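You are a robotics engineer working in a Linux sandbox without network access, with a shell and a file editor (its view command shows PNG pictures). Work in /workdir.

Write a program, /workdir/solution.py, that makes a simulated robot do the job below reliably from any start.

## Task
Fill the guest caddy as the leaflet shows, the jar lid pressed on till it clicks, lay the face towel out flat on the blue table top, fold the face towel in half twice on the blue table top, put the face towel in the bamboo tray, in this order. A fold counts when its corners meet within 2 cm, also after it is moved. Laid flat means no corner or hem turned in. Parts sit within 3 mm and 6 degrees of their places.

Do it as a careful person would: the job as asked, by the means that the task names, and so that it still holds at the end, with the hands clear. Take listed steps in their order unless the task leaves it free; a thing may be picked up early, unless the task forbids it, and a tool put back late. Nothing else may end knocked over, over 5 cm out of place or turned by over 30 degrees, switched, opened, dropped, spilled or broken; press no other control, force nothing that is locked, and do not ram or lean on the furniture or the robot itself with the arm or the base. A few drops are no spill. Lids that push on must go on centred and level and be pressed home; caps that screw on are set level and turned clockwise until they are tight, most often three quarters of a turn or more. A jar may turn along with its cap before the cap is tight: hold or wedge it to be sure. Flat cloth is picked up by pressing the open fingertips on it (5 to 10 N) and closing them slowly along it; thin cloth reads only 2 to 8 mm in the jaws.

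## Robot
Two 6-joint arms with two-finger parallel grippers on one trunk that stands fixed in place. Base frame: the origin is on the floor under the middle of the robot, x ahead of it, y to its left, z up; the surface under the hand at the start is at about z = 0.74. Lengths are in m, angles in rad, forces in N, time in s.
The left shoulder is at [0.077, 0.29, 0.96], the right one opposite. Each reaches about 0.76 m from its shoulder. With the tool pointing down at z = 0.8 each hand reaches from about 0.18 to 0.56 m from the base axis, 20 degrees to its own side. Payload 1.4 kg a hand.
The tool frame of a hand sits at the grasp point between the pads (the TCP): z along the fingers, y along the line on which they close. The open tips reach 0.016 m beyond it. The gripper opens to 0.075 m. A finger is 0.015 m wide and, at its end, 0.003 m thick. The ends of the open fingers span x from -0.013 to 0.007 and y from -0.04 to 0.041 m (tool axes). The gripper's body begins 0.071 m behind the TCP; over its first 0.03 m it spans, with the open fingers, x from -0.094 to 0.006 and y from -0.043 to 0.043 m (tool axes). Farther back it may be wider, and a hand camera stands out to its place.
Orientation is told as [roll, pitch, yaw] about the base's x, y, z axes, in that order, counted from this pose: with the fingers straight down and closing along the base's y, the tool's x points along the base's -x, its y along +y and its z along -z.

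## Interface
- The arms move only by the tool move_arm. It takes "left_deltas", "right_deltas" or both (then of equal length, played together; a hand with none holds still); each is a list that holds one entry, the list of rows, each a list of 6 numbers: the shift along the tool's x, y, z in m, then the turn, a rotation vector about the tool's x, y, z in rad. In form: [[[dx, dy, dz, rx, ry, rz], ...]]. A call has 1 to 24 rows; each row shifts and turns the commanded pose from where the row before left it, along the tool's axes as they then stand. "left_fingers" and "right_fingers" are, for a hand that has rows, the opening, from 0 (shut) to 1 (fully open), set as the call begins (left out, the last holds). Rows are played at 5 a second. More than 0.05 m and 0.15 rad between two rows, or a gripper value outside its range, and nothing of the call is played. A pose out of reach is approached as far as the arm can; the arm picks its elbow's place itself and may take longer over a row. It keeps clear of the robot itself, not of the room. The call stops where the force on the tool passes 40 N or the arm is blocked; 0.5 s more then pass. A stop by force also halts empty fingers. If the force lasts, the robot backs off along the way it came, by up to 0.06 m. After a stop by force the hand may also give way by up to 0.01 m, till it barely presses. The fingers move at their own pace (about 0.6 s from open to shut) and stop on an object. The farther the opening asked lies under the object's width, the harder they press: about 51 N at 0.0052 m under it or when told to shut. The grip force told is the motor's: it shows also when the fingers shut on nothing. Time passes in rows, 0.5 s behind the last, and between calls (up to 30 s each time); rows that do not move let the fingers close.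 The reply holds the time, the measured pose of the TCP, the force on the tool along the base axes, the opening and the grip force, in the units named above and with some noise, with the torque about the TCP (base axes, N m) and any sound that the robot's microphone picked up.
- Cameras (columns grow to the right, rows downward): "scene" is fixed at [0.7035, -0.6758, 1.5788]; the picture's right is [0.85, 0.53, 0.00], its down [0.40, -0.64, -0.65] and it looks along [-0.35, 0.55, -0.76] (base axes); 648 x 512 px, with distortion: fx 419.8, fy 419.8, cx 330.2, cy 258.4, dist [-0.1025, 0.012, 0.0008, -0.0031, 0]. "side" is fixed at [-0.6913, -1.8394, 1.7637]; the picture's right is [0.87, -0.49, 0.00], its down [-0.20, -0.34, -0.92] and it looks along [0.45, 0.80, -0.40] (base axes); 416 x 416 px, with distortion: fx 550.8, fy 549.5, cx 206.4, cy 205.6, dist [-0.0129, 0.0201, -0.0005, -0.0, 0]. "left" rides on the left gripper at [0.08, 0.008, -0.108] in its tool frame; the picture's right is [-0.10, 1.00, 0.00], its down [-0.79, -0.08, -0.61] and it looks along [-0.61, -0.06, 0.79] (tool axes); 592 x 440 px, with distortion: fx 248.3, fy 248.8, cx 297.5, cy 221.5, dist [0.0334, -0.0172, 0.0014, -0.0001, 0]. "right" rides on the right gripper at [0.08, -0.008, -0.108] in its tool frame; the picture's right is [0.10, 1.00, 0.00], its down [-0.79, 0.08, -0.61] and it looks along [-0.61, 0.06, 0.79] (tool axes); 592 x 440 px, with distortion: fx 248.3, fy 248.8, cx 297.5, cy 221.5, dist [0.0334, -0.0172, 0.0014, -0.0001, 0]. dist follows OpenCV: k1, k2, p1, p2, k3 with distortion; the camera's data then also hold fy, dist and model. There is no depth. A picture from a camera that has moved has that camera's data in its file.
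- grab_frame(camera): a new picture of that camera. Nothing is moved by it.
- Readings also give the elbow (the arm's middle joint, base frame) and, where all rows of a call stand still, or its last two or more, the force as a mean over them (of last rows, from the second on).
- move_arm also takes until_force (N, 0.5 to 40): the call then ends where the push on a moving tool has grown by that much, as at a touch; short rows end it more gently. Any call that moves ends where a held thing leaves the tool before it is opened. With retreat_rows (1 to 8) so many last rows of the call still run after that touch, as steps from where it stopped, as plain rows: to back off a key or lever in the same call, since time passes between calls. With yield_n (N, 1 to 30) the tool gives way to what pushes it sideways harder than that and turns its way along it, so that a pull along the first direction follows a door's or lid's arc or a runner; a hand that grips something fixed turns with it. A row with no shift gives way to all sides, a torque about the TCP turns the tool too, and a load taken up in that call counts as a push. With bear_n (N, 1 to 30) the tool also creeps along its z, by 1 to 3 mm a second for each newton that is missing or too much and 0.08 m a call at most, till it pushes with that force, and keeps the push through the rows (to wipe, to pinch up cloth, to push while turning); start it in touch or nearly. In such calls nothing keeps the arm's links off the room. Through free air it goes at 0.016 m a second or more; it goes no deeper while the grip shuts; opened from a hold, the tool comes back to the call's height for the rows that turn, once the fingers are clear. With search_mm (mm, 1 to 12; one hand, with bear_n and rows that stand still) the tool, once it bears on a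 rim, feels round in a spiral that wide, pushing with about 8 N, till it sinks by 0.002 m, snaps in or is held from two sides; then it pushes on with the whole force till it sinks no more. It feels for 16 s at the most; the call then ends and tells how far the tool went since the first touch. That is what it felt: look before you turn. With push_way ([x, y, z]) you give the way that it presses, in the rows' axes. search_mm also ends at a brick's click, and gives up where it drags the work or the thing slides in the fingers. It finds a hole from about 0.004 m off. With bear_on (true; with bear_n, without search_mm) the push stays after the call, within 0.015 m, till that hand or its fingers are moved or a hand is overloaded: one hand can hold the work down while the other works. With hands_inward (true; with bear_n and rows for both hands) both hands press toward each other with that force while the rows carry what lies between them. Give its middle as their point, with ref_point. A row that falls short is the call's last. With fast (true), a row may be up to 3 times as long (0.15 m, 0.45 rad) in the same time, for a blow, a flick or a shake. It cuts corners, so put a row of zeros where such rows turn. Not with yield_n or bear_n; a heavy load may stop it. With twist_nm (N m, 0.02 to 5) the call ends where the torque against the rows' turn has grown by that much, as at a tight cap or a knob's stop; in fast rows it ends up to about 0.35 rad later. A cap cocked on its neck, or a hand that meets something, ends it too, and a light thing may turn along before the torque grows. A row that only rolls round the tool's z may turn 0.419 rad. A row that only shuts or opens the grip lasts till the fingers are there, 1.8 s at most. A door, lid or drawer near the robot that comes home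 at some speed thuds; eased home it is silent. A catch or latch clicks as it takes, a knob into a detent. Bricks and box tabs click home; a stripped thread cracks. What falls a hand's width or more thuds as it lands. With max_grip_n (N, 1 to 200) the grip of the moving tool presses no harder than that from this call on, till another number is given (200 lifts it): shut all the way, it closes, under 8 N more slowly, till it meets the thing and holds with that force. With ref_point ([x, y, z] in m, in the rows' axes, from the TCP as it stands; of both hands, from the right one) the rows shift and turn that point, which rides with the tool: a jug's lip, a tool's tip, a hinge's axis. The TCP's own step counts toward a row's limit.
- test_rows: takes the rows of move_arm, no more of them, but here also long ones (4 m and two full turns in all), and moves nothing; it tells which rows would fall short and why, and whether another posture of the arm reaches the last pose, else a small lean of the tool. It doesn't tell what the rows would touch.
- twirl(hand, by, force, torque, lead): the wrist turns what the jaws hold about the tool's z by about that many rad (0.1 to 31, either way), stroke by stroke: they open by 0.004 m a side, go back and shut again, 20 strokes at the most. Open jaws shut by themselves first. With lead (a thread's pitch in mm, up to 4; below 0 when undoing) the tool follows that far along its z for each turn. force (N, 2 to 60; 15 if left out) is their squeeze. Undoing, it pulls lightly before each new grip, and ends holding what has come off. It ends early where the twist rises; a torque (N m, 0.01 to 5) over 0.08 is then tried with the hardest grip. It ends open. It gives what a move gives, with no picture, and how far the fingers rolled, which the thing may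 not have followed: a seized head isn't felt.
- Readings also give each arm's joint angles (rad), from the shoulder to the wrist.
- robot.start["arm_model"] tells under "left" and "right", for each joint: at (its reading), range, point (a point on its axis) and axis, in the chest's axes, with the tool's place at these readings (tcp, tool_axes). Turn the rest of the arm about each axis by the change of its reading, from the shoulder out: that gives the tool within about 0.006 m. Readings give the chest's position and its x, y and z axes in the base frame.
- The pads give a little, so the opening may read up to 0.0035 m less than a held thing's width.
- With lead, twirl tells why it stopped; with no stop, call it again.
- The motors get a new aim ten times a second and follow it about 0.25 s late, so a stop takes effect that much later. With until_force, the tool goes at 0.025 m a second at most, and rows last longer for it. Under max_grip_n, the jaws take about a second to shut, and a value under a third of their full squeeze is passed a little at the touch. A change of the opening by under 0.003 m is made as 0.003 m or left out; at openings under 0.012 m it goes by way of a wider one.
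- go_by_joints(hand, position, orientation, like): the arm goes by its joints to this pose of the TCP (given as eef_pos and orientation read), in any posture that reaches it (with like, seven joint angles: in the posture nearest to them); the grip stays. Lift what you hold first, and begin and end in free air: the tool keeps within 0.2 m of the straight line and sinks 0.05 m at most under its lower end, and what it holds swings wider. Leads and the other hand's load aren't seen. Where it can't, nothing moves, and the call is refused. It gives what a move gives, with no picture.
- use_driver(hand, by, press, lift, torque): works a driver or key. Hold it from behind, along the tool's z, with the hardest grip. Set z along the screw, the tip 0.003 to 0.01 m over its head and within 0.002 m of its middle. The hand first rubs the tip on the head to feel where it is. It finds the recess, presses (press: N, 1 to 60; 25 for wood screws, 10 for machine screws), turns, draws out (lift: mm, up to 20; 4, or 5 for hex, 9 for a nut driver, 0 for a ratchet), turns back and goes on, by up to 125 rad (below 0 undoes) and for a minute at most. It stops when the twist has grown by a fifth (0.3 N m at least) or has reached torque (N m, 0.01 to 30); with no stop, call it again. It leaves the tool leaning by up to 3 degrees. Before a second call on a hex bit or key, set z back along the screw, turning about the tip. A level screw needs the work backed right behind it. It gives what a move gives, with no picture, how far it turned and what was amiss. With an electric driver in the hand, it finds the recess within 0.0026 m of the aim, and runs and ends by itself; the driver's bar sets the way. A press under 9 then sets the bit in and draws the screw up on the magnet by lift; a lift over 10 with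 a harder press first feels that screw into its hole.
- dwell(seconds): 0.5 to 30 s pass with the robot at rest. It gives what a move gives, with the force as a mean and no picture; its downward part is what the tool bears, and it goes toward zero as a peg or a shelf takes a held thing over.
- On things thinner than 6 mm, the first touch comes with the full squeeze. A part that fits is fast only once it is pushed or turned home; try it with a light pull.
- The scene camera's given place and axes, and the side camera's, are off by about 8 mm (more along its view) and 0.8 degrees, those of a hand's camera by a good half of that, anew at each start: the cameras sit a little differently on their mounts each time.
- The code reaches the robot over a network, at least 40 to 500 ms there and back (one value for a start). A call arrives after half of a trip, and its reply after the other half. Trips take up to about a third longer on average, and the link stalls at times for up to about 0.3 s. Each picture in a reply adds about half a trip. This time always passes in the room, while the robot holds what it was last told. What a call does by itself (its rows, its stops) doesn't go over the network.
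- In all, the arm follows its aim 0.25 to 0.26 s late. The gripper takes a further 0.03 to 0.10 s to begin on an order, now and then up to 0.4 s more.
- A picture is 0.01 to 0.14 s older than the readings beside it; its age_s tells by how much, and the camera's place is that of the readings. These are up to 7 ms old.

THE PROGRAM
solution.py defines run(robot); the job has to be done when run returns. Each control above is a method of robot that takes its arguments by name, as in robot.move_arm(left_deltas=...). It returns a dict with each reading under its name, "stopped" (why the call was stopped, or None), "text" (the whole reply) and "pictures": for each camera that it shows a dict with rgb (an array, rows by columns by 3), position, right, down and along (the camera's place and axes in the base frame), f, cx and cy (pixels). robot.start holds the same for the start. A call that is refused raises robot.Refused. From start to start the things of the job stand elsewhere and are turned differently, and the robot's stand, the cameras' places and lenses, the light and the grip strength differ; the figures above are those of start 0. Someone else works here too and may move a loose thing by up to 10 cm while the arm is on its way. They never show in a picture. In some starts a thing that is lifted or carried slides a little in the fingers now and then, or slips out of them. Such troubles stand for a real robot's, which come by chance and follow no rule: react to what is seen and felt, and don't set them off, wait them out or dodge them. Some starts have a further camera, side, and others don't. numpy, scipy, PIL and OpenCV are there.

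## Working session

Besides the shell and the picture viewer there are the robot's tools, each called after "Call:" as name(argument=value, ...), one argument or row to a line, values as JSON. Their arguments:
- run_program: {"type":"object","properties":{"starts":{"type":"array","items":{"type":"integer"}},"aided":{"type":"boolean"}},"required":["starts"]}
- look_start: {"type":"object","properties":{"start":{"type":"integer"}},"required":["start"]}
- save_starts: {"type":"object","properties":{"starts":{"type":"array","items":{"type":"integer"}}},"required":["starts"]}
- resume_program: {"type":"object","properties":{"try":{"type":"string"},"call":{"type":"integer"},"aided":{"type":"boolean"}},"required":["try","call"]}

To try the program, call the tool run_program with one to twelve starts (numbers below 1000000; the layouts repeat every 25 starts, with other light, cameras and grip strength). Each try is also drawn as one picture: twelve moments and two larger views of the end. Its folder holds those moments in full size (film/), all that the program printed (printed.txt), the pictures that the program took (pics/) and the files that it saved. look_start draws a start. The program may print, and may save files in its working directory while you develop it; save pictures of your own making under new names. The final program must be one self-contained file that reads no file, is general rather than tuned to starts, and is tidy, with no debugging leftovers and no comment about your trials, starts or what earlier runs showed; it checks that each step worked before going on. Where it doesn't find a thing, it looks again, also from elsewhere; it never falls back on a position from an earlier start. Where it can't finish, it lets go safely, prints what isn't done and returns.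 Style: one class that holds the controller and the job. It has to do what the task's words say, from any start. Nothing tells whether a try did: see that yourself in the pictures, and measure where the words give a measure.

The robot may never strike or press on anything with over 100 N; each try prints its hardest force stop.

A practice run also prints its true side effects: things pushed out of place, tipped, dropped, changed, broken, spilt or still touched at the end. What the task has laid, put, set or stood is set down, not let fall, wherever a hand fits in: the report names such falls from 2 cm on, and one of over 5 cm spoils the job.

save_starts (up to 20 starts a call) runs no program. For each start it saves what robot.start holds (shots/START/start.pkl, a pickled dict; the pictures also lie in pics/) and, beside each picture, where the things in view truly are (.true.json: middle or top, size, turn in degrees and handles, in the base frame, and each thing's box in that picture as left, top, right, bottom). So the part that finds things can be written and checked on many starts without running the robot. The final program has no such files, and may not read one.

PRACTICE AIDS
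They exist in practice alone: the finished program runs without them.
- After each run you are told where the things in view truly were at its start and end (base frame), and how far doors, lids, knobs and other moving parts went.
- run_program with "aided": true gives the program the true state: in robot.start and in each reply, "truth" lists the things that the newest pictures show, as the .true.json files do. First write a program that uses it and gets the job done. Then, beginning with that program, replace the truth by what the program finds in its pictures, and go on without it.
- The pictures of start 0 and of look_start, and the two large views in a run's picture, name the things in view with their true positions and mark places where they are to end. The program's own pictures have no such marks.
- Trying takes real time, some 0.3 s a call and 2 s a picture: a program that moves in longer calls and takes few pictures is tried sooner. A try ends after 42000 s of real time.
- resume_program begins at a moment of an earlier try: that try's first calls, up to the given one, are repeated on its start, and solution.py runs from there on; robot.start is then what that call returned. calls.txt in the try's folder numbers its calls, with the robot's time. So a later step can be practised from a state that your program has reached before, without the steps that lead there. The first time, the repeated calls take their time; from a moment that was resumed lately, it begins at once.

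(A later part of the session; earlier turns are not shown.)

```bash
cd /workdir/dev; python e3.py 050 051 052 053 054 055 | cut -c1-170; grep -n "def scoop" -A24 src_055/70_towel.py | cut -c1-140; grep -n "def lift_folded" -A12 src_055/70_towel.py | cut -c1-140
```

```text
052_100 383 tray w0  17 s1 w15 z[0, 6, 27, 34] c2 w83 j 6.8 up3 c4 w181 END w181 jaws [6.8]
052_101 301 tray w0  20 s1 w19 z[3, 5, 23, 34] c2 w25 j 7.8 up4 c4 w14 END w14 jaws [8.4]
052_122 281 tray w0  26 s1 w25 z[6, 6, 18, 30] c2 w35 j 7.6 up4 c4 w15 END w24 jaws [8.6]
053_130 445 tray w0  65 END w63 jaws [4.0]
053_130 463 tray w0  63 END w63 jaws [4.3]
053_130 481 tray w0  63 s1 w63 z[11, -2, 21, 11] c2 w66 j 7.4 up3 c4 w172 END w181 jaws [7.7]
053_132 285 tray w0  36 END w38 jaws [6.9]
053_132 301 tray w0  38 END w32 jaws [4.6]
053_132 317 tray w0  32 END w35 jaws [6.7]
053_140 229 tray w0 132 END w131 jaws [2.6]
053_140 248 tray w0 131 END w131 jaws [2.5]
053_140 266 tray w0 131 END w130 jaws [2.6]
053_142 481 tray w0  36 END w37 jaws [7.0]
053_142 499 tray w0  37 s1 w40 z[-1, 10, 30, 27] c2 w65 j 7.0 up3 c4 w172 END w185 jaws [9.0]
053_143 373 tray w0  21 s1 w12 z[14, 17, 31, 33] c2 w12 j 7.8 up4 c4 w12 END w11 jaws [8.9]
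055_170 241 even w0  21 move : (0.0,), : 0.066, : 0.34 s1 w20 z[10, 10, 15, 40] c2 w22 j 8.9 up4 c4 w20 END w18 jaws [8.9]
055_172 327 even w0  20 move : (0.0,), : 0.066, : 0.34 END w20 jaws [13.9]
055_172 341 even w0  20 move : (0.0,), : 0.066, : 0.34 s1 w16 z[13, 19, 16, 38] c2 w18 j 8.8 up4 c4 w18 END w23 jaws [10.6]
055_251 379 even w0  19 move : (0.0,), : 0.058, : 0.42 END w17 jaws [11.6]
055_251 405 even w0  17 move : (0.7, 0.42, 0.0), : 0.058, : 0.42 END w16 jaws [24.1]
055_251 421 even w0  16 move : (0.0,), : 0.066, : 0.34 END w33 jaws [21.8]
055_276 202 even w0  25 move : (0.7, 0.42, 0.0), : 0.058, : 0.42 s1 w21 z[15, 10, 29, 33] c2 w23 j 8.4 up4 c4 w18 END w26 jaws [8.6]
055_276 350 even w0  21 move : (0.0,), : 0.058, : 0.42 END w11 jaws [13.2]
055_276 364 even w0  11 move : (0.0,), : 0.058, : 0.42 END w13 jaws [14.0]
055_276 380 even w0  13 move : (0.0,), : 0.058, : 0.42 s1 w9 z[5, 12, 13, 41] c2 w23 j 6.0 up4 c4 w14 END w18 jaws [8.8]
055_276 398 even w0  18 move : (0.7, 0.42, 0.0), : 0.058, : 0.42 END w17 jaws [6.2]
055_281 187 even w0  31 move : (0.7, 0.42, 0.0), : 0.066, : 0.34 END w11 jaws [6.3]
055_281 204 even w0  11 move : (0.7, 0.42, 0.0), : 0.058, : 0.42 END w32 jaws [23.2]
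055_281 219 even w0  32 move : (0.0,), : 0.058, : 0.42 s1 w13 z[7, 0, 3, 33] c2 w108 j 6.3 up2 c4 w31 END w28 jaws [9.2]
055_281 242 even w0  28 move : (0.7, 0.42, 0.0), : 0.058, : 0.42 s1 w25 z[-1, 14, 10, 32] c2 w27 j 10.0 up4 c4 w21 END w22 jaws [10.7]
055_281 265 tray w0  22 move : (0.0,), : 0.066, : 0.34 END w26 jaws [14.3]
055_281 283 tray w0  26 move : (0.0,), : 0.066, : 0.34 END w29 jaws [15.0]
165:    def scoop(self, spot, inward, layers, opening, deeper, shares=(0.7, 0.42, 0.0)):
166-        """The right hand takes all layers at an edge: the hand leans, and its lower finger slides
167-        along the table under the edge while the fingers shut, so much deeper than where the upper
168-        one came down.  Gives the way from the spot's corner to the fingers."""
169-        hand, thickness, roll = "right", LAYER * layers, spot.attitude[2]
170-        self.sight({hand: spot}, partial(square_corner, z=TABLE + thickness / 2 + 0.002), OPENING)
171-        p, axes = pose_of(spot)
172-        slide = opening * np.cos(roll) + deeper
173-
174-        def pose(share):
175-            lower = at(((1 - share) * slide - 0.008) * inward, 0.0 if share else 0.8 * thickness - 0.002)
176-            return p + lower + max(share * opening, 0.004) / 2 * np.sign(roll) * axes[:, 1], axes
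177-
178-        self.press_on({hand: pose(1.0)}, opening, 7.0, thickness + 0.004)
179-        for share in shares:
180-            q = reach(self.true_arm(hand), *pose(share))[0]
181-            way = q + self.give(hand, q, -7.0 * UP) - self.aims[hand]
182-            steps = np.minimum(np.arange(1, 4 if share else 5) / (3 if len(shares) > 1 else 2), 1.0)
183-            stop = self.play({hand: self.aims[hand] + np.outer(steps, way)}, {hand: share * opening},
184-                             max_grip_n=50.0)
185-            if stop:
186-                break
187-        if stop or not self.holds_cloth(hand, layers) or self.reading[hand + "_opening"] > 0.011:
188-            self.let_slip({hand: -0.8 * slide * inward})
189-            raise Trouble(stop or "missed a layer of the towel")
```

```bash
cd /workdir/dev; ./lg.sh 056 '.' 170 196 | grep -n -A22 -m1 -i "mug.*seat\|seat_part.*mug\|PART mug\|pick.*mug" | head -60; grep -n "stay in sight" -B32 -A8 ../src/65_parts.py
```

```text
9:[12 15] see_part mug 0.85 z0.740
10-[12 15] find ['caddy [0.2,0.5,0.0] -0.5deg','tray [-1.9,-0.8,0.0] -0.2deg','dish [-3.1,16.4,0.0] 2.2deg','soap [1.2,-0.7,0.0] -0.4deg','jar [-0.6,-0.3,0.0]','lid [3.1,1.3
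11-[13 21] plan_hold dish 0 {'yaw': -0.083,'pitch': 0.0,'put_yaw': -0.009,'put_pitch': 0.0,'value': 0.013}
12-[15 23] fit_part dish [-3.1,16.4,0.0] 2.2deg share 0.33 n 47 tilt 0 []
13-[15 23] see_part dish 0.79 z0.740
14-[15 23] fit_part dish [0.9,1.1,0.0] -0.4deg share 0.96 n 136 tilt 0 []
15-[15 23] plan_hold dish 0 {'yaw': -0.13,'pitch': 0.0,'put_yaw': -0.009,'put_pitch': 0.0,'value': 0.013}
16-[17 24] fit_part dish [1.6,1.4,0.0] -0.5deg share 0.94 n 135 tilt 0 []
17-[18 26] settle tries 0 err [-0.9,-0.2,0.4] from [-0.9,-0.2,0.4] 
18-[19 26] fit_part dish [0.9,2.4,0.0] -0.5deg share 0.85 n 115 tilt 0 []
19-[20 28] grip [(0.0515,30.1)]
20-[22 37] move carry [[302,441,820],[528,309,820],[528,309,811]]
21-[23 37] see_held dish *0.89/95 [7,0,-2] 0.89/94 [14,-1,-2] ['caddy'] E [-5.3,-2.0,22.2] T [-5.0,-1.5,22.0] yaw 0 tilt 1
22-[25 38] see_held dish *0.84/88 [2,0,0] 0.87/91 [9,0,0] ['caddy'] E [-1.9,-0.8,17.5] T [-2.0,-0.5,17.0] yaw -1 tilt 0
23-[28 42] settle tries 2 err [0.1,0.2,-1.0] from [-1.6,-2.0,-0.9] T [0.0,0.5,17.0] yaw 0 tilt 1
24-[29 45] go press 3.0 err [-1.3,0.3,-2.4] F [-0.4 -0.4  3.3] T [-1.0,0.5,0.0] yaw 0 tilt 0
25-[30 45] goes_home dish True
26-[31 47] grip [(0.0626,0.1)]
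27-[33 48] fit_part dish [1.8,0.6,0.0] -0.9deg share 0.92 n 98 tilt 0 ['caddy']
28-[33 48] check_seated DONE dish T [-1.0,0.5,0.0] yaw 0 tilt 0 est [-1.5,0.2,0.0] caddy [2.6,0.9,0.0] -0.6deg
29-[34 50] plan_hold soap 0 {'yaw': -1.142,'pitch': 0.15,'put_yaw': -0.01,'put_pitch': 0.15,'value': 0.012}
30-[36 53] fit_part soap [0.6,1.6,0.0] -0.3deg share 0.98 n 102 tilt 0 ['caddy']
31-[37 55] settle tries 0 err [0.6,1.0,2.6] from [0.6,1.0,2.6] 
207-            if self.shifted.count(other) < 2 and self.set_aside(other, least):
208-                self.shifted.append(other)
209-                return True
210-        return False
211-
212-    def stand_up(self, name):
213-        """Has a good look at a part that seems to have fallen over, and stands it up again; or
214-        else makes that easier."""
215-        self.travel({"left": self.vantage("left", self.things[name].p + circle(0.08, 0.0))}, OPENING)
216-        view = self.look("left")
217-        if not (self.see_part([view], name, self.things[name].p) and self.fit_part(view, name)):
218-            del self.things[name]
219-        elif lies(name, self.things[name]) and not (
220-                self.set_aside(name, 0.002) or self.set_aside(name, 0.001, lying=True)
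221-                or self.make_room(name, 0.001)):
222-            raise Trouble(f"no room to stand the {name} up")
223-
224-    def insert(self, name):
225-        """Lines the held part up just over its seat and lowers it; anew where it does not go home."""
226-        hand, depth = "left", HOLDS[name].depth
227-        for nudge in NUDGES:
228-            for _ in range(3):
229-                goal = raised(self.carry_pose(name, self.seat(name)), depth + 0.016)
230-                self.travel({hand: goal})
231-                view = self.look(hand)
232-                self.see_held(view, name)
233-                if "caddy" not in view.landmarks:
234-                    self.travel({hand: self.vantage(hand, self.things["caddy"].p + circle(0.13, 0.0))})
235-                    self.look(hand)
236-                elif norm(self.carry_pose(name, self.seat(name))[0] - goal[0]) < depth + 0.024:
237-                    break
238-            else:
239:                raise Trouble("the caddy does not stay in sight")
240-            for over in (0.009, 0.004):
241-                p, axes = self.carry_pose(name, self.seat(name))
242-                pose = p + at(axes[:2, :2] @ nudge, 0.0), axes
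243-                self.go(hand, raised(pose, depth + over), step=0.005, rest=1)
244-                if over > 0.005:
245-                    self.see_held(self.look(hand), name)
246-            self.settle(hand, raised(pose, depth + over), 0.001, 5)
247-            if self.goes_home(name, pose):
```

```bash
cd /workdir/dev; cat > e1.py <<'E'
import re,glob,ast,numpy as np
for d in sorted(glob.glob('/workdir/runs/056_start*')):
    L=open(d+'/log.txt').read().split('\n'); op=0
    for i,l in enumerate(L):
        m=re.match(r'\[(\d+) \d+\] look (\[\[.*?\]\]) open (\S+)',l)
        if m: op=float(m[3]); c=np.array(ast.literal_eval(m[2]))
        if 'see_towel neat' in l and op>=.97:
            nx=next((x for x in L[i+1:] if 'STEP' in x or 'LAY' in x),'')
            if 'STEP f1' not in nx: print(d[-3:],l.split()[0],op,'z',c[:,2]-743,re.sub(r'seen|area \S+|hems.*|.*see_towel','',l)[:150].replace(', ',','))
E
python e1.py
```

```text
178 [314 0.97 z [ 1 31  0  4]  neat []  1.00  [[294,96],[187,-170],[472,-261],[568,0]] sides [287,299,278,290] missing [3,1,3,5] misfit 10 rag [5,11,8] 
178 [605 0.97 z [ 6  6 34  3]  neat []  1.00  [[304,110],[203,-160],[492,-230],[580,31]] sides [288,297,276,287] missing [2,10,8,4] misfit 11 rag [10,13,6] 
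182 [212 0.99 z [-23  10   1   0]  neat []  1.00  [[278,-27],[173,-284],[443,-386],[547,-117]] sides [278,288,289,284] missing [3,10,3,5] misfit 7 rag [35,4,7] 
182 [236 0.99 z [ 0  2  1 14]  neat [0]  1.00  [[180,-63],[255,-341],[539,-273],[464,6]] sides [288,293,289,292] missing [1,10,5,0] misfit 9 rag [10,5,7] 
184 [200 0.99 z [0 0 1 7]  neat []  1.00  [[260,108],[276,-175],[564,-169],[554,123]] sides [284,289,292,294] missing [2,0,18,5] misfit 13 rag [8,25,7] 
184 [229 0.99 z [0 0 3 0]  neat []  1.00  [[270,121],[272,-174],[559,-173],[559,114]] sides [295,287,287,290] missing [1,1,16,3] misfit 11 rag [16,25,6] 
184 [278 1.0 z [0 0 0 0]  neat []  1.00  [[270,134],[265,-155],[555,-156],[563,131]] sides [290,289,287,293] missing [2,3,12,4] misfit 10 rag [8,16,8] 
186 [580 1.0 z [-2  0  0  0]  neat [0]  1.00  [[317,100],[229,-180],[514,-264],[596,14]] sides [294,297,290,292] missing [3,4,3,2] misfit 3 rag [6,5,4] 
186 [626 0.97 z [-59   0   0   0]  neat []  1.00  [[307,123],[209,-155],[452,-272],[577,-2]] sides [294,269,297,298] missing [11,23,3,5] misfit 18 rag [29,5,7] 
186 [653 0.99 z [ 0  0 -6 10]  neat [0]  1.00  [[296,71],[235,-207],[516,-267],[580,18]] sides [285,287,293,289] missing [5,1,3,7] misfit 5 rag [6,5,9] 
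186 [679 0.99 z [-7  1  1  3]  neat [0]  1.00  [[229,41],[312,-232],[591,-161],[508,118]] sides [285,288,292,291] missing [4,4,5,3] misfit 6 rag [6,6,12] 
189 [485 0.99 z [  5 -11   0   0]  neat []  1.00  [[305,-30],[224,-295],[507,-373],[587,-88]] sides [278,294,296,288] missing [1,3,6,6] misfit 5 rag [9,15,7] 
189 [511 1.0 z [  0   0   0 -22]  neat [0]  1.00  [[221,-62],[292,-354],[575,-281],[507,1]] sides [300,293,290,293] missing [8,9,5,3] misfit 9 rag [10,5,6] 
290 [48 0.99 z [0 0 4 0]  neat []  1.00  [[278,125],[297,-156],[591,-130],[570,153]] sides [282,296,284,293] missing [1,4,18,5] misfit 13 rag [8,24,9] 
301 [337 1.0 z [  7  13   1 -30]  neat []  1.00  [[222,-17],[299,-297],[580,-223],[498,57]] sides [291,291,292,285] missing [18,7,5,1] misfit 13 rag [11,7,4] 
306 [68 0.99 z [  0 -21   0   0]  neat []  1.00  [[171,83],[244,-192],[530,-125],[449,161]] sides [285,293,297,289] missing [15,3,7,6] misfit 11 rag [7,8,8] 
315 [48 0.97 z [ 0  0 26  6]  neat []  1.00  [[279,132],[303,-133],[585,-121],[576,165]] sides [265,282,286,298] missing [1,3,18,10] misfit 12 rag [12,25,12] 
315 [76 0.99 z [ 0  0  2 12]  neat []  1.00  [[285,133],[293,-153],[587,-147],[578,145]] sides [286,294,292,294] missing [0,2,21,7] misfit 14 rag [9,32,11] 
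326 [46 1.0 z [0 0 0 2]  neat []  1.00  [[325,-19],[299,-313],[444,-177],[713,1]] sides [295,199,323,389] missing [30,41,49,133] misfit 84 rag  
326 [441 1.0 z [ 0  3  1 12]  neat []  1.00  [[293,3],[296,-287],[580,-292],[582,0]] sides [290,284,292,289] missing [6,2,1,1] misfit 20 rag [4,6,5] 
326 [666 0.99 z [1 3 0 6]  neat [0]  1.00  [[247,-6],[307,-290],[593,-232],[528,51]] sides [291,292,291,287] missing [3,4,4,1] misfit 7 rag [7,5,6] 
331 [394 0.97 z [-22   0   0   0]  neat []  1.00  [[244,124],[175,-144],[452,-215],[532,68]] sides [276,285,293,293] missing [0,4,12,9] misfit 9 rag [18,16,10] 
```

```bash
cd /workdir/dev; cat > t_f1s.py <<'E'
# first folds: slant asked, skew got, and the result
import re,glob,ast,sys,numpy as np
N=np.linalg.norm; R=[]
for d in sorted(sum((glob.glob('/workdir/runs/%s_start*'%r) for r in sys.argv[1:]),[])):
    s=d.split('start')[-1]; sl=None; c=None; tips=None
    for l in open(d+'/log.txt'):
        m=re.match(r'\[(\d+) \d+\] (\S+) (\[\[.*?\]\]) open (\S+) .*wide (\d+) \[(.*?)\] (.*)',l)
        if 'VARIANT slant' in l: sl=l.split('slant')[1].strip()
        if 'STEP f1' in l:
            k=np.argsort(np.arctan2(*(c-c.mean(0))[:,1::-1].T)); o=np.roll(k,-np.argmin(c[k,:2]@[1,-1])); c0=c[o,:2]; s0=sl; tips=None; z0=c[o,2]-743
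        if m: c=np.array(ast.literal_eval(m[3]),float)
        if m and m[2]=='f1.p1': tips=np.array(ast.literal_eval(m[7]))[:,:2]; j=m[6]
        if m and m[2]=='f1.end':
            u0=c0[0]-c0[1]+c0[3]-c0[2]; u0/=N(u0); skew=((c0[2]+c0[3]-c0[0]-c0[1])/2)@u0
            BL,BR,TR,TL=c[o,:2]; u=BL+TL-BR-TR; u/=N(u); a=np.array([u[1],-u[0]])
            if tips is None: print(s,m[1],s0,'miss skew %d'%skew); continue
            a0=np.array([u0[1],-u0[0]]); off=[(tips[0]-(c0[0]+c0[3])/2)@a0,(tips[1]-(c0[1]+c0[2])/2)@a0]
            r=[skew,(TL-BL)@a,(TR-BR)@a,(TL-BL)@u,(TR-BR)@u]; R.append(r)
            print(s,m[1],'%-13s'%s0,'yaw %5.2f skew %3d | aL %3d aR %3d sL %3d sR %3d'%(np.arctan2(a0[1],a0[0]),*r),'| off %3d %3d'%tuple(off),'jaws',j,'z',z0.astype(int))
E
python t_f1s.py 056; ./lg.sh 056 'mug|TROUBLE' 200 196 | sed -n 3,26p
```

```text
178 356 0.055 0.002   yaw -0.13 skew   1 | aL   6 aR   8 sL   1 sR   3 | off  -1   2 jaws 3.8, 3.8 z [ 0 13 14  0]
182 281 0.11 0.002    yaw  0.03 skew   1 | aL   7 aR   9 sL   2 sR   0 | off  -3   0 jaws 3.7, 4.6 z [11  0  0  6]
182 538 0.055 0.002   yaw -0.01 skew   0 | aL   6 aR   6 sL   1 sR   0 | off  -2   0 jaws 3.9, 4.6 z [10  2  0  0]
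182 687 0.055 0.002 miss skew 5
182 739 0.055 0.002   yaw  0.07 skew  -2 | aL   3 aR   3 sL   3 sR   5 | off  -1  -2 jaws 4.6, 2.9 z [3 0 8 0]
184 412 0.11 0.002    yaw -0.00 skew   1 | aL   3 aR   7 sL   4 sR   1 | off   0   5 jaws 4.6, 4.2 z [3 4 0 0]
184 625 0.055 0.002   yaw -0.22 skew   8 | aL  22 aR  10 sL  25 sR  12 | off  -5   2 jaws 3.8, 4.2 z [14  0  2  0]
186 263 0.055 0.002   yaw  0.00 skew  -6 | aL   8 aR  -5 sL -12 sR -15 | off  -4   0 jaws 4.2, 4.0 z [ 9 14  0  0]
189 192 0.11 0.002    yaw -0.03 skew  -2 | aL   6 aR   7 sL   4 sR   5 | off  -1   0 jaws 4.1, 3.8 z [ 4 10  0  0]
189 370 0.055 0.002   yaw  0.09 skew -11 | aL -15 aR   0 sL -13 sR  -5 | off   8   1 jaws 3.8, 3.8 z [ 7  1  0 16]
189 562 0.055 0.002   yaw  0.17 skew   0 | aL   7 aR   6 sL   5 sR   5 | off   4   2 jaws 3.8, 3.5 z [4 1 0 0]
290 139 0.11 0.002 miss skew 0
290 228 0.11 0.002    yaw  0.06 skew  -2 | aL  17 aR   9 sL   0 sR   0 | off   4   0 jaws 3.2, 4.6 z [0 8 0 0]
290 372 0.11 0.002    yaw -0.00 skew   0 | aL   4 aR   6 sL  -3 sR  -1 | off  -1   3 jaws 3.6, 3.8 z [0 0 0 0]
290 538 0.055 0.002   yaw -0.06 skew   0 | aL   1 aR  12 sL   3 sR   3 | off   2   0 jaws 4.0, 4.6 z [0 0 0 0]
290 704 0.055 0.002   yaw  0.21 skew  -6 | aL   7 aR   7 sL  -4 sR  -4 | off   4   1 jaws 4.0, 4.6 z [3 0 0 2]
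301 67 0.11 0.002    yaw  0.01 skew  -2 | aL  10 aR   3 sL   0 sR  -1 | off  -3   3 jaws 3.7, 3.7 z [8 0 0 0]
301 521 0.055 0.002   yaw  0.12 skew   0 | aL   9 aR -13 sL -19 sR -18 | off  -1   1 jaws 3.7, 3.1 z [0 1 0 0]
306 115 0.0 0.0105    yaw  0.02 skew   0 | aL   4 aR  -7 sL -10 sR -11 | off   0   6 jaws 2.6, 3.8 z [9 9 3 0]
306 244 0.055 0.002   yaw -0.00 skew  -1 | aL   9 aR   6 sL  -2 sR   2 | off  -1  -2 jaws 3.8, 3.8 z [2 2 4 0]
306 474 0.055 0.002   yaw -0.00 skew   0 | aL  10 aR   0 sL  -8 sR  -6 | off  -4  -2 jaws 3.6, 3.8 z [12  9  0  0]
306 624 0.0 0.0105 miss skew -3
306 681 0.0 0.0105    yaw -0.01 skew   0 | aL   6 aR   0 sL  -2 sR  -2 | off  -3  11 jaws 3.1, 3.4 z [0 2 0 0]
315 120 0.11 0.002    yaw -0.01 skew   3 | aL   8 aR   8 sL   0 sR   3 | off   0   0 jaws 3.8, 4.2 z [5 3 0 0]
315 248 0.11 0.002    yaw  0.11 skew  -8 | aL   4 aR   3 sL -10 sR  -5 | off   3   1 jaws 3.8, 3.8 z [ 0  0  0 11]
315 457 0.055 0.002   yaw  0.01 skew   1 | aL   4 aR   5 sL  -1 sR  -3 | off  -3  -4 jaws 4.2, 4.6 z [ 7 12  1  0]
326 108 0.11 0.002    yaw -0.10 skew   4 | aL   3 aR  11 sL   4 sR   4 | off  -4   1 jaws 3.8, 3.8 z [5 0 0 0]
326 479 0.055 0.002   yaw  0.01 skew  -4 | aL   2 aR   5 sL  -1 sR  -3 | off   0  -4 jaws 3.0, 3.8 z [ 0 10  0  3]
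331 152 0.055 0.002   yaw -0.01 skew  -3 | aL  21 aR   9 sL -14 sR -11 | off  -1   2 jaws 3.9, 3.7 z [5 1 2 2]
331 258 0.11 0.002    yaw  0.02 skew  -3 | aL  19 aR  10 sL  -9 sR -11 | off  -4   3 jaws 3.9, 3.9 z [10  0  1  1]
331 441 0.11 0.002    yaw -0.01 skew  -1 | aL  20 aR   4 sL -11 sR  -8 | off   0   0 jaws 3.9, 3.3 z [4 7 0 0]
[12 15] find ['caddy [0.2,0.5,0.0] -0.5deg','tray [-1.9,-0.8,0.0] -0.2deg','dish [-3.1,16.4,0.0] 2.2deg','soap [1.2,-0.7,0.0] -0.4deg','jar [-0.6,-0.3,0.0]','lid [3.1,1.3,0.0]','bottle [1.4,-1.7,0.0]'
[111 165] plan_hold mug 0 {'yaw': 0.272,'pitch': 0.15,'put_yaw': 0.877,'put_pitch': 0.15,'value': 0.012}
[113 170] fit_part mug [4.2,2.2,0.0] share 0.79 n 104 tilt 0 ['caddy']
[117 174] fit_part mug [3.5,2.3,0.0] share 0.79 n 128 tilt 0 ['caddy']
[121 180] see_held mug *0.85/105 [14,1,0] 0.89/110 [30,2,1] [] E [-1.3,0.0,30.0] T [-2.0,0.5,27.0] yaw 35 tilt 1
[125 196] see_held mug *0.84/103 [6,0,0] 0.78/96 [-6,-1,3] [] E [1.1,-0.2,29.4] T [1.0,-0.5,29.0] yaw 35 tilt 0
[129 212] see_held mug *0.86/106 [1,0,0] 0.84/102 [-18,-1,3] [] E [-0.2,-1.3,30.1] T [-1.0,-1.5,30.0] yaw 36 tilt 0
[131 221] TROUBLE in insert the caddy does not stay in sight
[132 221] SCENE [('mug',[383.0,331.0,1044.0],8),('jar',[530.0,374.0,775.0],0),('dish',[529.0,309.0,761.0],0),('bottle',[530.0,247.0,792.0],0),('soap',[531.0,309.0,775.0],0),('lid',[530.0,374.0,802.0],
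[136 228] see_held mug *0.96/117 [-2,0,0] 0.94/115 [-5,0,0] ['caddy'] E [-148.5,83.2,10.5] T [-148.0,82.5,10.0] yaw 8 tilt 1
[140 234] set_down mug [4.9,3.9,0.0]
[140 234] plan_hold mug 0 {'yaw': 0.396,'pitch': 0.15,'put_yaw': 0.878,'put_pitch': 0.15,'value': 0.012}
[142 238] fit_part mug [3.4,1.9,0.0] share 0.76 n 100 tilt 0 ['caddy']
[144 240] fit_part mug [3.2,1.7,0.0] share 0.77 n 122 tilt 0 []
[148 247] see_held mug *0.83/97 [8,-2,-3] 0.81/95 [27,-2,-2] [] E [-0.6,2.4,30.1] T [-1.0,2.5,30.0] yaw 35 tilt 0
[152 264] see_held mug *0.88/103 [2,0,0] 0.69/81 [5,0,0] [] E [-1.9,0.2,27.4] T [-3.0,0.5,27.0] yaw 35 tilt 0
[156 280] see_held mug *0.85/100 [4,0,0] 0.83/97 [17,0,0] [] E [-1.3,-0.4,27.6] T [-2.0,-0.5,27.0] yaw 35 tilt 1
[158 287] TROUBLE in insert the caddy does not stay in sight
[159 287] SCENE [('mug',[387.0,333.0,1050.0],9),('jar',[530.0,374.0,775.0],0),('dish',[529.0,309.0,761.0],0),('bottle',[530.0,247.0,792.0],0),('soap',[531.0,309.0,775.0],0),('lid',[530.0,374.0,802.0],
[163 294] see_held mug *0.87/102 [-5,0,0] 0.88/102 [-9,0,0] ['caddy'] E [-149.2,81.6,11.2] T [-149.0,81.5,10.0] yaw 7 tilt 1
[167 300] set_down mug [2.9,3.0,0.0]
[167 300] plan_hold mug 0 {'yaw': 0.396,'pitch': 0.15,'put_yaw': 0.878,'put_pitch': 0.15,'value': 0.012}
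[169 304] fit_part mug [3.8,1.5,0.0] share 0.73 n 95 tilt 0 ['caddy']
[171 306] fit_part mug [3.4,1.5,0.0] share 0.79 n 126 tilt 0 []
```

```bash
cd /workdir/dev; cat t_looks.py | head -30; S=.62 python t_looks.py 5 056_184:195:280 056_290:45:50 056_315:45:80 056_326:44:48 056_326:438:443 056_306:66:70 2>&1 | tail -3
```

```text
# t_looks.py cols RUN:from:to ... : the towel as each see_towel saw it
from lib import *
import re
ims=[]; cols=int(sys.argv[1]); Z=float(os.environ.get('S',.7))
for arg in sys.argv[2:]:
    r,lo,hi=arg.split(':'); r=r.replace('_','_start'); L=open(f'/workdir/runs/{r}/log.txt').read().split('\n'); D=run_log(r); S=states(r); a=0
    for l in L:
        m=re.match(r'\[(\d+) \d+\] (\S+)',l)
        if not m: continue
        if m[2].endswith('.end') or m[2] in('find','check_seated'): a=int(m[1])
        if m[2]=='see_towel':
            b=int(m[1]); views=[]
            if int(lo)<=b<=int(hi):
                for k in sorted(S):
                    if a<k<=b:
                        J=job_at(D,S,k); n=k
                        while n+1<=b and n+1 not in S and D['calls'][n][1].get('camera')==D['calls'][k-1][1].get('camera'): n+=1
                        h=D['calls'][k-1][1]['camera']; J.robot.r=min((D['calls'][j-1][2] for j in range(k,n+1)),key=lambda rr:glare(make_view(rr['pictures'][h]))); views.append(J.look(h))
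                cl=cloth_outline(views); o=draw_cloth(views,cl,towel_truth(J.robot.r))[:440,:440]
                ims.append(cv2.putText(cv2.resize(o,None,fx=Z,fy=Z),'%s@%d'%(arg.split(':')[0],b),(5,15),0,.5,(0,0,255),2))
            a=b
while len(ims)%cols: ims.append(ims[0]*0)
cv2.imwrite('/workdir/view/a.png',np.vstack([np.hstack(ims[i:i+cols]) for i in range(0,len(ims),cols)]))
```

View /workdir/view/a.png

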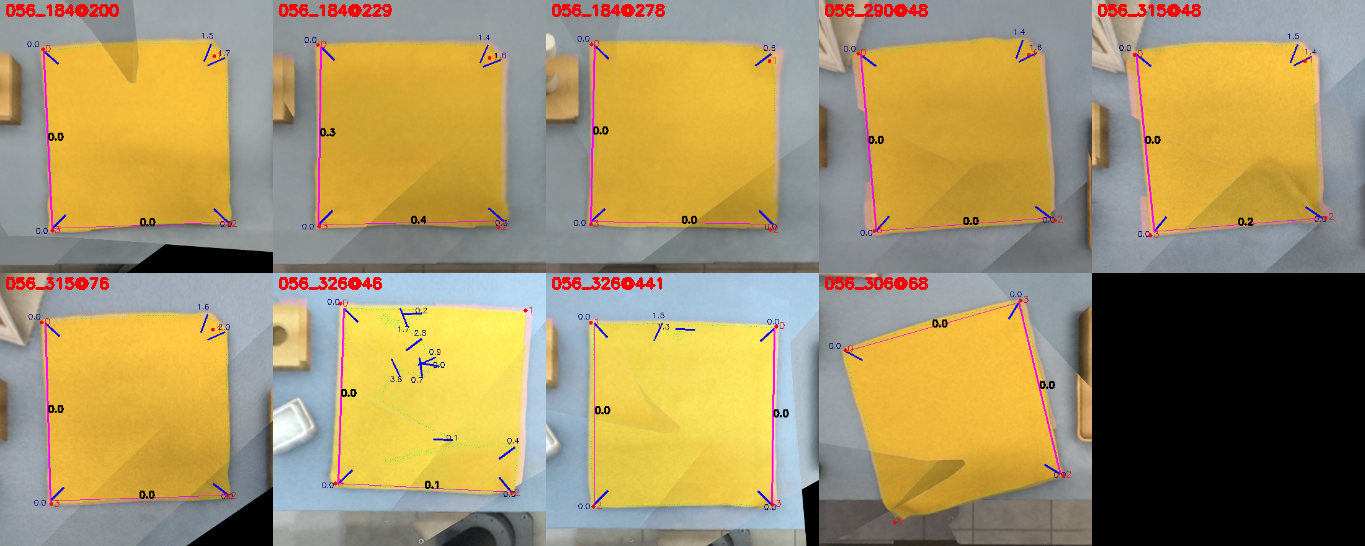

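```bash
cd /workdir/dev; for s in 301:389:430 186:433:500 315:650:690; do IFS=: read a b c <<<$s; awk -v b=$b -v c=$c '{n=substr($1,2)+0} n>=b&&n<=c' ../runs/056_start$a/log.txt | grep -v "see_towel\|^\[[0-9 ]*\] look\|settle\|\.end" | cut -c1-190 | sed 's/, /,/g' | head -16; echo; done; grep -n "def colour_mask" -A14 ../src/30_vision.py; grep -n "\"towel\"" ../src/[23]0*.py | head -4; grep -n "def glare" -A6 ../src/30_vision.py; grep -n "def look" -A22 ../src/50_core.py | head -40
```

```text
[398 769] LAY {'left': ([496,39],[-1.26,0.0,0.12],[-1.61,0.0]),'right': ([559,-216],[1.84,0.0,-0.0],[1.56,0.0])}
[409 795] grip [(0.0,20.0),(0.0027,60.3)]
[410 797] STOP stopped in row 3 (left hand): the held thing left the tool; the commanded pose is now the measured one
[411 798] grip [(0.0415,0.0)]
[419 809] grip [(0.0,45.8)]
[421 812] grip [(0.0425,0.0)]
[426 816] TROUBLE in move the left hand cannot reach [0.514 0.025 0.8  ]
[426 816] TROUBLE lay the left hand cannot reach [0.514 0.025 0.8  ]
[427 816] STEP down 
[428 818] grip [(0.0425,0.1),(0.0415,0.0)]

[442 879] LAY {'left': ([544,-9],[-1.76,0.15,0.24],[-1.61,0.0]),'right': ([486,-265],[-1.81,0.0,0.0],[-1.59,0.0])}
[497 958] TROUBLE in move the left hand cannot reach [ 0.567 -0.027  0.8  ]
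[497 958] TROUBLE lay the left hand cannot reach [ 0.567 -0.027  0.8  ]
[498 958] STEP down 

[662 1364] LAY {'left': ([493,163],[-1.33,0.0,0.0],[-1.64,0.0]),'right': ([550,-90],[1.77,0.3,-0.12],[1.53,0.0])}
[670 1386] grip [(0.0042,50.3),(0.0004,0.6)]
[672 1388] grip [(0.0418,0.0)]
[684 1400] grip [(0.0,36.4)]
[686 1403] grip [(0.0414,0.0)]
[687 1405] STOP stopped in row 3 (right hand): the arm was blocked; the commanded pose is now the measured one
[688 1406] STOP stopped in row 2 (right hand): the arm was blocked; the commanded pose is now the measured one
[688 1406] TROUBLE in travel stopped in row 2 (right hand): the arm was blocked; the commanded pose is now the measured one
[688 1406] TROUBLE lay stopped in row 2 (right hand): the arm was blocked; the commanded pose is now the measured one
[689 1406] STEP down 
[690 1408] grip [(0.0422,0.1),(0.0414,0.1)]

80:def colour_mask(view, colours):
81-    """How well each pixel agrees with one of the colours, from 0 to 1."""
82-    for colour in colours:
83-        if colour not in view.masks:
84-            red, blue, red_spread, blue_spread = COLOURS[colour]
85-            redder, bluer = view.red - red, view.blue - blue
86-            if colour in ("wood", "towel", "white"):
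87-                # Channels at their limit make warm colours look greyer than they are.
88-                redder -= np.minimum(redder, 0.0) * (view.rgb[..., 0] > 248)
89-                bluer -= np.clip(bluer, 0.0, 0.22) * (view.rgb[..., 1] > 250)
90-            far = (redder / red_spread) ** 2 + (bluer / blue_spread) ** 2
91-            view.masks[colour] = ((1 - view.dark) / (1 + far ** 3)).astype(np.float32)
92-    return np.maximum.reduce([view.masks[colour] for colour in colours])
93-
94-
../src/20_shapes.py:8:    "wood": (0.3, -0.53, 0.17, 0.24), "towel": (0.32, -1.15, 0.25, 0.33),
../src/30_vision.py:86:            if colour in ("wood", "towel", "white"):
48:def glare(view):
49-    """The share of the picture's upper half that is overexposed."""
50-    return (view.rgb[:len(view.rgb) // 2, :, 1] > 250).mean()
51-
52-
53-def table_colour(view):
54-    """The colour of the table top in this picture, or None where too little of it shows."""
139:    def look(self, hand):
140-        """A new picture from a hand, with all that it tells of the arm's errors taken in."""
141-        view = self.picture(hand)
142-        kept = np.exp(-np.abs(view.angles - self.last_seen[hand]).max() / 0.3)
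143-        entries = PASSING[hand]
144-        self.mean[entries] *= kept
145-        self.spread[entries, :] *= kept
146-        self.spread[:, entries] *= kept
147-        self.spread[entries, entries] += (1.05 - kept ** 2) * PASSING_SPREAD ** 2
148-        self.last_seen[hand] = view.angles
149-        self.place_camera(view)
150-        colour = table_colour(view)
151-        self.table[hand] = self.table[hand] if colour is None else colour
152-        balance(view, self.table[hand])
153-        if hand not in self.fingers_seen and self.reading[hand + "_opening"] > 0.074:
154-            self.see_fingers(view)
155-        view.own = hand_mask(view, self.reading[hand + "_opening"])
156-        view.landmarks = [name for name in LANDMARK if self.see_landmark(view, name)]
157-        return view
158-
159-    def see_fingers(self, view):
160-        slope = self.view_slope(view, view.tcp, rides=True)
161-        before = slope @ self.spread @ slope.T + np.diag([0.004] * 3 + [0.0005] * 3) ** 2
```

```bash
cd /workdir; cat src/55_move.py
```

```text
    # ------------------------------------------------------------------------ moving

    def play(self, aims, fingers=None, **options):
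        """Takes the hands' aims through lists of joint angles, one row each; tells of a stop."""
        aims = {hand: np.array([self.aims[hand], *angles]) for hand, angles in aims.items()}
        while True:
            rows = {hand: self.rows(hand, angles) for hand, angles in aims.items()}
            long = np.any([(norm(r[:, :3]) > 0.048) | (norm(r[:, 3:]) > 0.145)
                           for r in rows.values()], 0)
            if not long.any():
                break
            i = np.flatnonzero(long)
            aims = {hand: np.insert(q, i + 1, (q[i] + q[i + 1]) / 2, 0) for hand, q in aims.items()}
        for hand, opening in (fingers or {}).items():
            options[hand + "_fingers"] = float(np.clip(opening / OPENING, 0.0, 1.0))
        for first in range(0, len(long), 24):
            for hand in aims:
                options[hand + "_deltas"] = [rows[hand][first:first + 24].tolist()]
            self.reading = self.robot.move_arm(**options)
            self.heard.append(self.reading.get("heard", ""))
            stop = self.reading["stopped"] or next(
                (key for key in self.reading if "out of reach" in key), None)
            for hand in aims:
                self.aims[hand] = aims[hand][:first + 25][-1]
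                if stop or "bear_n" in options:
                    self.aims[hand] = self.angles(hand)
                    self.adrift.add(hand)
            if stop:
                break
        return stop

    def rows(self, hand, angles):
        poses = [forward(self.arms[hand], q)[:2] for q in angles]
        return np.array([[*(p2 - p1) @ axes1, *rotvec(axes1.T @ axes2)]
                         for (p1, axes1), (p2, axes2) in zip(poses, poses[1:])])

    def force(self, hand):
        return np.array(self.reading.get(hand + "_mean force", self.reading[hand + "_wrist_force"]))

    def route(self, hand, poses, counts):
        """Joint angles along even arcs round the shoulder through true poses, in so many steps."""
        arm, angles = self.true_arm(hand), [self.angles(hand)]
        for (p, axes), count in zip(poses, counts):
            begin, (end, miss) = angles[-1], reach(arm, p, axes, 0.02)
            if miss > 0.004:
                raise Trouble(f"the {hand} hand cannot reach {np.round(p, 3)}")
            here, there = (forward(arm, q)[0] - arm.points[0] for q in (begin, end))
            swing = wrap(heading(there) - heading(here))
            for share in np.arange(1, count + 1) / count:
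                q = begin + share * (end - begin)
                offset = yawed(share * swing) @ (here + share * (there @ yawed(swing) - here))
                angles.append(inverse(arm, arm.points[0] + offset, forward(arm, q)[1], q, 0.02)[0])
        return np.array(angles)

    def routes(self, paths, step):
        """Routes of equal length for hands that move together."""
        counts = []
        for hand, poses in paths.items():
            stops = [self.pose(hand), *poses]
            counts.append([max(1.0, norm(p2 - p1) / step, norm(rotvec(axes2 @ axes1.T)) / 0.12)
                           for (p1, axes1), (p2, axes2) in zip(stops, stops[1:])])
        counts = np.ceil(np.max(counts, 0) - 1e-3).astype(int)
        return {hand: self.route(hand, poses, counts) for hand, poses in paths.items()}

    def lead(self, hand, angles):
        """How far the aim has to be ahead of the joints, for their friction, at each of the angles.
        It begins with how far it is ahead now."""
        most = self.lag[hand]
        leads = [np.clip(self.aims[hand] - self.sag[hand] - angles[0], -most, most)]
        for step in np.diff(angles, axis=0):
            leads.append(np.clip(leads[-1] + 4 * step, -most, most))
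        return np.array(leads)

    def move(self, paths, step=0.035, press=0.0, rest=0, **options):
        """Moves hands through their lists of true poses.

        With press they then push down with that force; rest adds rows that stand still.
        """
        routes, leads, aims = self.routes(paths, step), {}, {}
        for hand, angles in routes.items():
            leads[hand] = self.lead(hand, angles)
            aims[hand] = list(angles + self.sag[hand] + leads[hand])[1:]
            if press:
                push = self.give(hand, angles[-1], -press * UP)
                aims[hand] += [aims[hand][-1] + push * share for share in (0.34, 0.67, 1.0)]
            aims[hand] += aims[hand][-1:] * rest
        stop = self.play(aims, **options)
        if not stop and not press and "bear_n" not in options:
            for hand, angles in routes.items():
                self.learn_joints(hand, angles, leads[hand][-1])
        return stop

    def learn_joints(self, hand, angles, lead):
        """Learns from where a free move has ended how the joints sag and lag; or, after a stop,
        where the robot's aim lies."""
        short = angles[-1] - self.angles(hand)
        if hand in self.adrift:
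            self.aims[hand] = self.aims[hand] - short
            self.adrift.remove(hand)
            return
        sliding = (np.abs(lead) > 0.95 * self.lag[hand]) & (np.abs(angles[-1] - angles[0]) > 0.01)
        short = np.clip(short, -0.01, 0.01) * sliding
        self.sag[hand] = self.sag[hand] + 0.2 * short
        self.lag[hand] = np.clip(self.lag[hand] + 0.1 * short * np.sign(lead), 0.5 * LAG, 1.6 * LAG)

    def give(self, hand, q, force):
        """How far the aim has to lie beyond the joints for the tool to push with a force."""
        tcp, _, *joints = forward(self.arms[hand], q)
        return force @ jacobian(tcp, *joints)[3:] / STIFFNESS

    def settle(self, hand, pose, within=0.001, tries=3):
        """Nudges a free hand till its readings put it at the pose."""
        for _ in range(tries):
            p, axes = self.pose(hand)
            if norm((pose[0] - p) * [1, 1, 0.5]) < within and norm(rotvec(pose[1] @ axes.T)) < 0.02:
                break
            q = self.angles(hand)
            wanted = inverse(self.true_arm(hand), *pose, q)[0]
            before, after = self.lead(hand, [q, wanted])
            change = wanted - q + 0.7 * (after - before)
            self.play({hand: [self.aims[hand] + share * change for share in (0.7, 1.0, 1.0)]})

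    def go(self, hand, *poses, opening=None, **options):
        fingers = None if opening is None else {hand: opening}
        return self.move({hand: poses}, fingers=fingers, **options)

    def grip(self, openings, rows=3, **options):
        """Opens or shuts fingers while the hands stand still."""
        return self.play({hand: [self.aims[hand]] * rows for hand in openings}, openings, **options)
```

```bash
cd /workdir/dev; python - <<'E'
from lib import *
D=run_log('056_start186')
for i in range(442,498,1):
    n,kw,r=D['calls'][i]
    if i<462 or i>492: print(i+1,n[:4],kw.get('camera',''),[len(kw[k][0]) for k in kw if 'deltas' in k],round(r['time_s']),np.round(r['left_eef_pos'],3),np.round(r['right_eef_pos'],3)) if n=='move_arm' else print(i+1,kw.get('camera'),end=' | ')
E
cat ../src/57_plan.py | sed -n 1,138p; sed -n 122,138p ../src/50_core.py
```

```text
443 move  [21, 21] 890 [ 0.54 -0.01  0.82] [ 0.48 -0.26  0.81]
444 left | 445 None | 446 left | 447 None | 448 left | 449 None | 450 left | 451 None | 452 right | 453 move  [2, 2] 900 [ 0.54 -0.01  0.79] [ 0.48 -0.27  0.79]
454 move  [3] 901 [ 0.54 -0.01  0.79] [ 0.48 -0.27  0.79]
455 move  [3] 903 [ 0.54 -0.01  0.8 ] [ 0.48 -0.27  0.79]
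456 move  [9, 9] 905 [ 0.54 -0.01  0.77] [ 0.48 -0.27  0.76]
457 move  [3, 3] 912 [ 0.54 -0.01  0.76] [ 0.48 -0.27  0.76]
458 move  [3, 3] 913 [ 0.55 -0.01  0.79] [ 0.48 -0.27  0.77]
459 move  [2] 914 [ 0.55 -0.01  0.79] [ 0.48 -0.27  0.77]
460 move  [3] 916 [ 0.55 -0.01  0.84] [ 0.48 -0.27  0.77]
461 move  [2] 917 [ 0.54 -0.01  0.82] [ 0.48 -0.27  0.77]
462 left | 494 left | 495 None | 496 move  [1] 958 [ 0.57 -0.02  0.82] [ 0.49 -0.27  0.78]
497 left | 498 scene | 
    # ------------------------------------------------------------------------ choosing poses

    def solids(self, *but):
        return [solid_of(name, thing) for name, thing in self.things.items()
                if name not in but and name not in self.held] + [self.leaflet] * bool(self.leaflet)

    def reaches(self, hand, *poses, opening=OPENING):
        """Whether the arm takes these poses with something to spare."""
        arm = self.true_arm(hand)
        for p, axes in poses:
            if norm(p - 0.22 * axes[:, 2] - arm.points[1]) > 0.56:
                return False
            q, miss = reach(arm, p, axes, 0.08)
            if (miss > 5e-4 or body_gap(self.arms[hand], q, opening) < 0.0
                    or inverse(arm, p + 0.012 * unit(p - arm.points[1]), axes, q, 0.08)[1] > 5e-4):
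                return False
        return True

    def room(self, hand, pose, opening, rise, solids):
        """The gap that a hand keeps on its way down to a pose; -1 where it cannot get there."""
        poses = [raised(pose, height) for height in {0.0, rise / 2, rise}]
        least = min(gaps(hand_points(*pose, opening), solids).min() for pose in poses)
        return least if least > 0 and self.reaches(hand, *poses, opening=opening) else -1.0

    def apart(self, poses, opening=OPENING):
        return arms_gap(self.arms, {hand: reach(self.true_arm(hand), *poses[hand])[0]
                                    for hand in HANDS}, opening)

    def bearing(self, hand, p):
        return heading(at(p, 0.0) - self.arms[hand].points[0])

    def lifted(self, hand, pose, level):
        """The pose raised to a level, and drawn in or out as far as the arm needs for that."""
        p, axes = pose
        inward = unit(at(self.arms[hand].points[0] - p, 0.0))
        for pull in sorted(np.arange(-0.08, 0.2, 0.02), key=abs):
            high = at(p, max(p[2], level)) + pull * inward, axes
            if self.reaches(hand, high):
                return high
        return pose

    def leeway(self, paths, opening):
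        """By how much moving hands keep farther from things than they should; below 0 if not."""
        routes = self.routes(paths, 0.02)
        arms = {hand: self.true_arm(hand) for hand in HANDS}
        angles, solids, table = {hand: self.angles(hand) for hand in HANDS}, self.solids(), []
        solids += [self.heap] * bool(self.heap) + [TOP] * bool(self.held)
        for stage in zip(*routes.values()):
            angles.update(zip(routes, stage))
            row = [[arms_gap(self.arms, angles, opening) + 0.01]]
            for hand in routes:
                p, axes, joints, _ = forward(arms[hand], angles[hand])
                points = [hand_points(p, axes, opening)] + [
                    (np.vstack(SHAPES[name].bodies) @ grip.axes.T + grip.p) @ axes.T + p
                    for name, grip in self.held.items() if grip.hand == hand]
                row += [[body_gap(self.arms[hand], angles[hand], opening) + 0.01],
                        gaps(np.vstack(points), solids), gaps(joints[3:], solids) - 0.04]
            table.append(np.concatenate(row))
        wanted = np.minimum(0.02, np.minimum(table[0], table[-1]) - 0.004)
        return (np.array(table) - wanted).min()

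    def ways(self, goals):
        """Paths to the goals, the lowest first; a part is rather carried round things than over."""
        yield {hand: [goal] for hand, goal in goals.items()}
        if self.held and list(goals) == ["left"]:
            (p, axes), (end, end_axes) = self.pose("left"), goals["left"]
            aside = at(turned_left(unit((end - p)[:2])), 0.0)
            for shift, share in product((0.0, 0.05, -0.05, 0.1, -0.1), (0.7, 0.5, 0.3, 0.0)):
                spot = p + share * (end - p) + shift * aside
                turned = rot(share * rotvec(end_axes @ axes.T)) @ axes
                via = [(at(spot, z), turned) for z in (p[2], max(p[2], end[2]))]
                if spot[0] > self.near_edge() + 0.03 and self.reaches("left", *via):
                    yield {"left": [*via, goals["left"]]}
        for level in np.arange(0.8, 1.01, 0.02) if self.held else (0.82, 0.86, 0.9, 0.95, 1.0):
            yield {hand: [self.lifted(hand, pose, level) for pose in (self.pose(hand), goal)] + [goal]
                   for hand, goal in goals.items()}

    def near_edge(self):
        return max(self.table_front or 0.0, STAND.half[0] - 0.02)

    def travel(self, goals, opening=None):
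        """Takes hands to their poses by the lowest way that is clear."""
        fingers = None if opening is None else dict.fromkeys(goals, opening)
        width = opening or max(self.reading[hand + "_opening"] for hand in goals)
        for _ in range(2):
            ways = []
            for paths in self.ways(goals):
                ways.append((self.leeway(paths, width), paths))
                if ways[-1][0] >= 0:
                    break
            leeway, paths = max(ways, key=lambda way: way[0])
            if leeway < -0.012 and len(goals) > 1:
                self.park("left")
                self.travel({"right": goals["right"]}, opening)
                return self.travel({"left": goals["left"]}, opening)
            if leeway < -0.012:
                raise Trouble("no clear way for the " + " and ".join(goals) + " hand")
            stop = self.move(paths, 0.02 if self.held else 0.035, fingers=fingers)
            if not stop or all(norm(self.pose(hand)[0] - goals[hand][0]) < 0.012 for hand in goals):
                return
            if "out of reach" not in stop:
                break
        raise Trouble(stop)

    def vantage(self, hand, points):
        """A pose from which the hand's camera shows most of the points, steeply and from near."""
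        place, camera = self.cameras[hand]
        shoulder = self.arms[hand].points[0]
        facing, poses, costs = self.bearing(hand, points.mean(0)), [], []
        spots = np.array([at(shoulder + far * yawed(facing + swing)[:, 0], z) for far, swing, z in product(
            np.arange(0.2, 0.56, 0.04), (-0.6, -0.3, 0.0, 0.3, 0.6), (0.92, 0.96, 1.0, 1.04, 1.08))])
        for yaw, pitch in product(np.arange(-1.6, 1.61, 0.4), (-0.15, 0.0, 0.15, 0.3, 0.45)):
            axes = tool_axes(facing + yaw, pitch)
            eyes = spots + axes @ place
            rays = points - eyes[:, None]
            x, y, depth = np.moveaxis(rays @ axes @ camera.T, -1, 0)
            x, y = np.abs(x) / np.maximum(depth, 0.01), y / np.maximum(depth, 0.01)
            shown = (x < 1.1) & (np.abs(y) < 0.82) & ((y < -0.15) | (x > np.minimum(0.55 + 0.75 * y, 0.8)))
            cost = 3 * (1 - shown.mean(1)) + (norm(rays[..., :2]) / -rays[..., 2]).mean(1) \
                + norm(rays).mean(1)
            poses += [(spot, axes) for spot in spots]
            costs += list(np.where(eyes[:, 0] > STAND.half[0] + 0.01, cost, np.inf))
        return next(poses[i] for i in np.argsort(costs)
                    if self.room(hand, poses[i], OPENING, 0.0, self.solids()) > 0.025)

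    def rest_pose(self, hand):
        return np.array([0.29, SIDE[hand] * 0.42, 0.99]), tool_axes(SIDE[hand] * 0.3, 0.05)

    def park(self, *hands):
        """Takes empty hands out to their own sides."""
        goals = {hand: self.rest_pose(hand) for hand in hands
                 if norm(self.pose(hand)[0] - self.rest_pose(hand)[0]) > 0.03}
        if goals:
            if arms_gap(self.arms, {hand: self.angles(hand) for hand in HANDS}, OPENING) < 0.025:
                self.move({hand: [self.lifted(hand, (p + [0.0, SIDE[hand] * 0.03, 0.02], axes), 0.0)]
                           for hand in HANDS for p, axes in [self.pose(hand)]}, step=0.015)
            self.travel(goals, OPENING)
    # ------------------------------------------------------------------------ looking

    def picture(self, hand):
        """A picture from a hand at rest; the best of a few where they come overexposed."""
        views, (place, axes) = [], self.cameras[hand]
        for _ in range(4):
            view = make_view(self.robot.grab_frame(camera=hand)["pictures"][hand])
            tool = view.axes.T @ axes
            view.hand, view.angles = hand, self.angles(hand, (view.place - tool @ place, tool))
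            if np.abs(view.angles - self.angles(hand)).max() > 0.015:
                self.reading, views = self.robot.dwell(seconds=0.7), []
                continue
            views.append(view)
            if glare(view) < 0.12:
                break
        return min(views or [view], key=glare)
```

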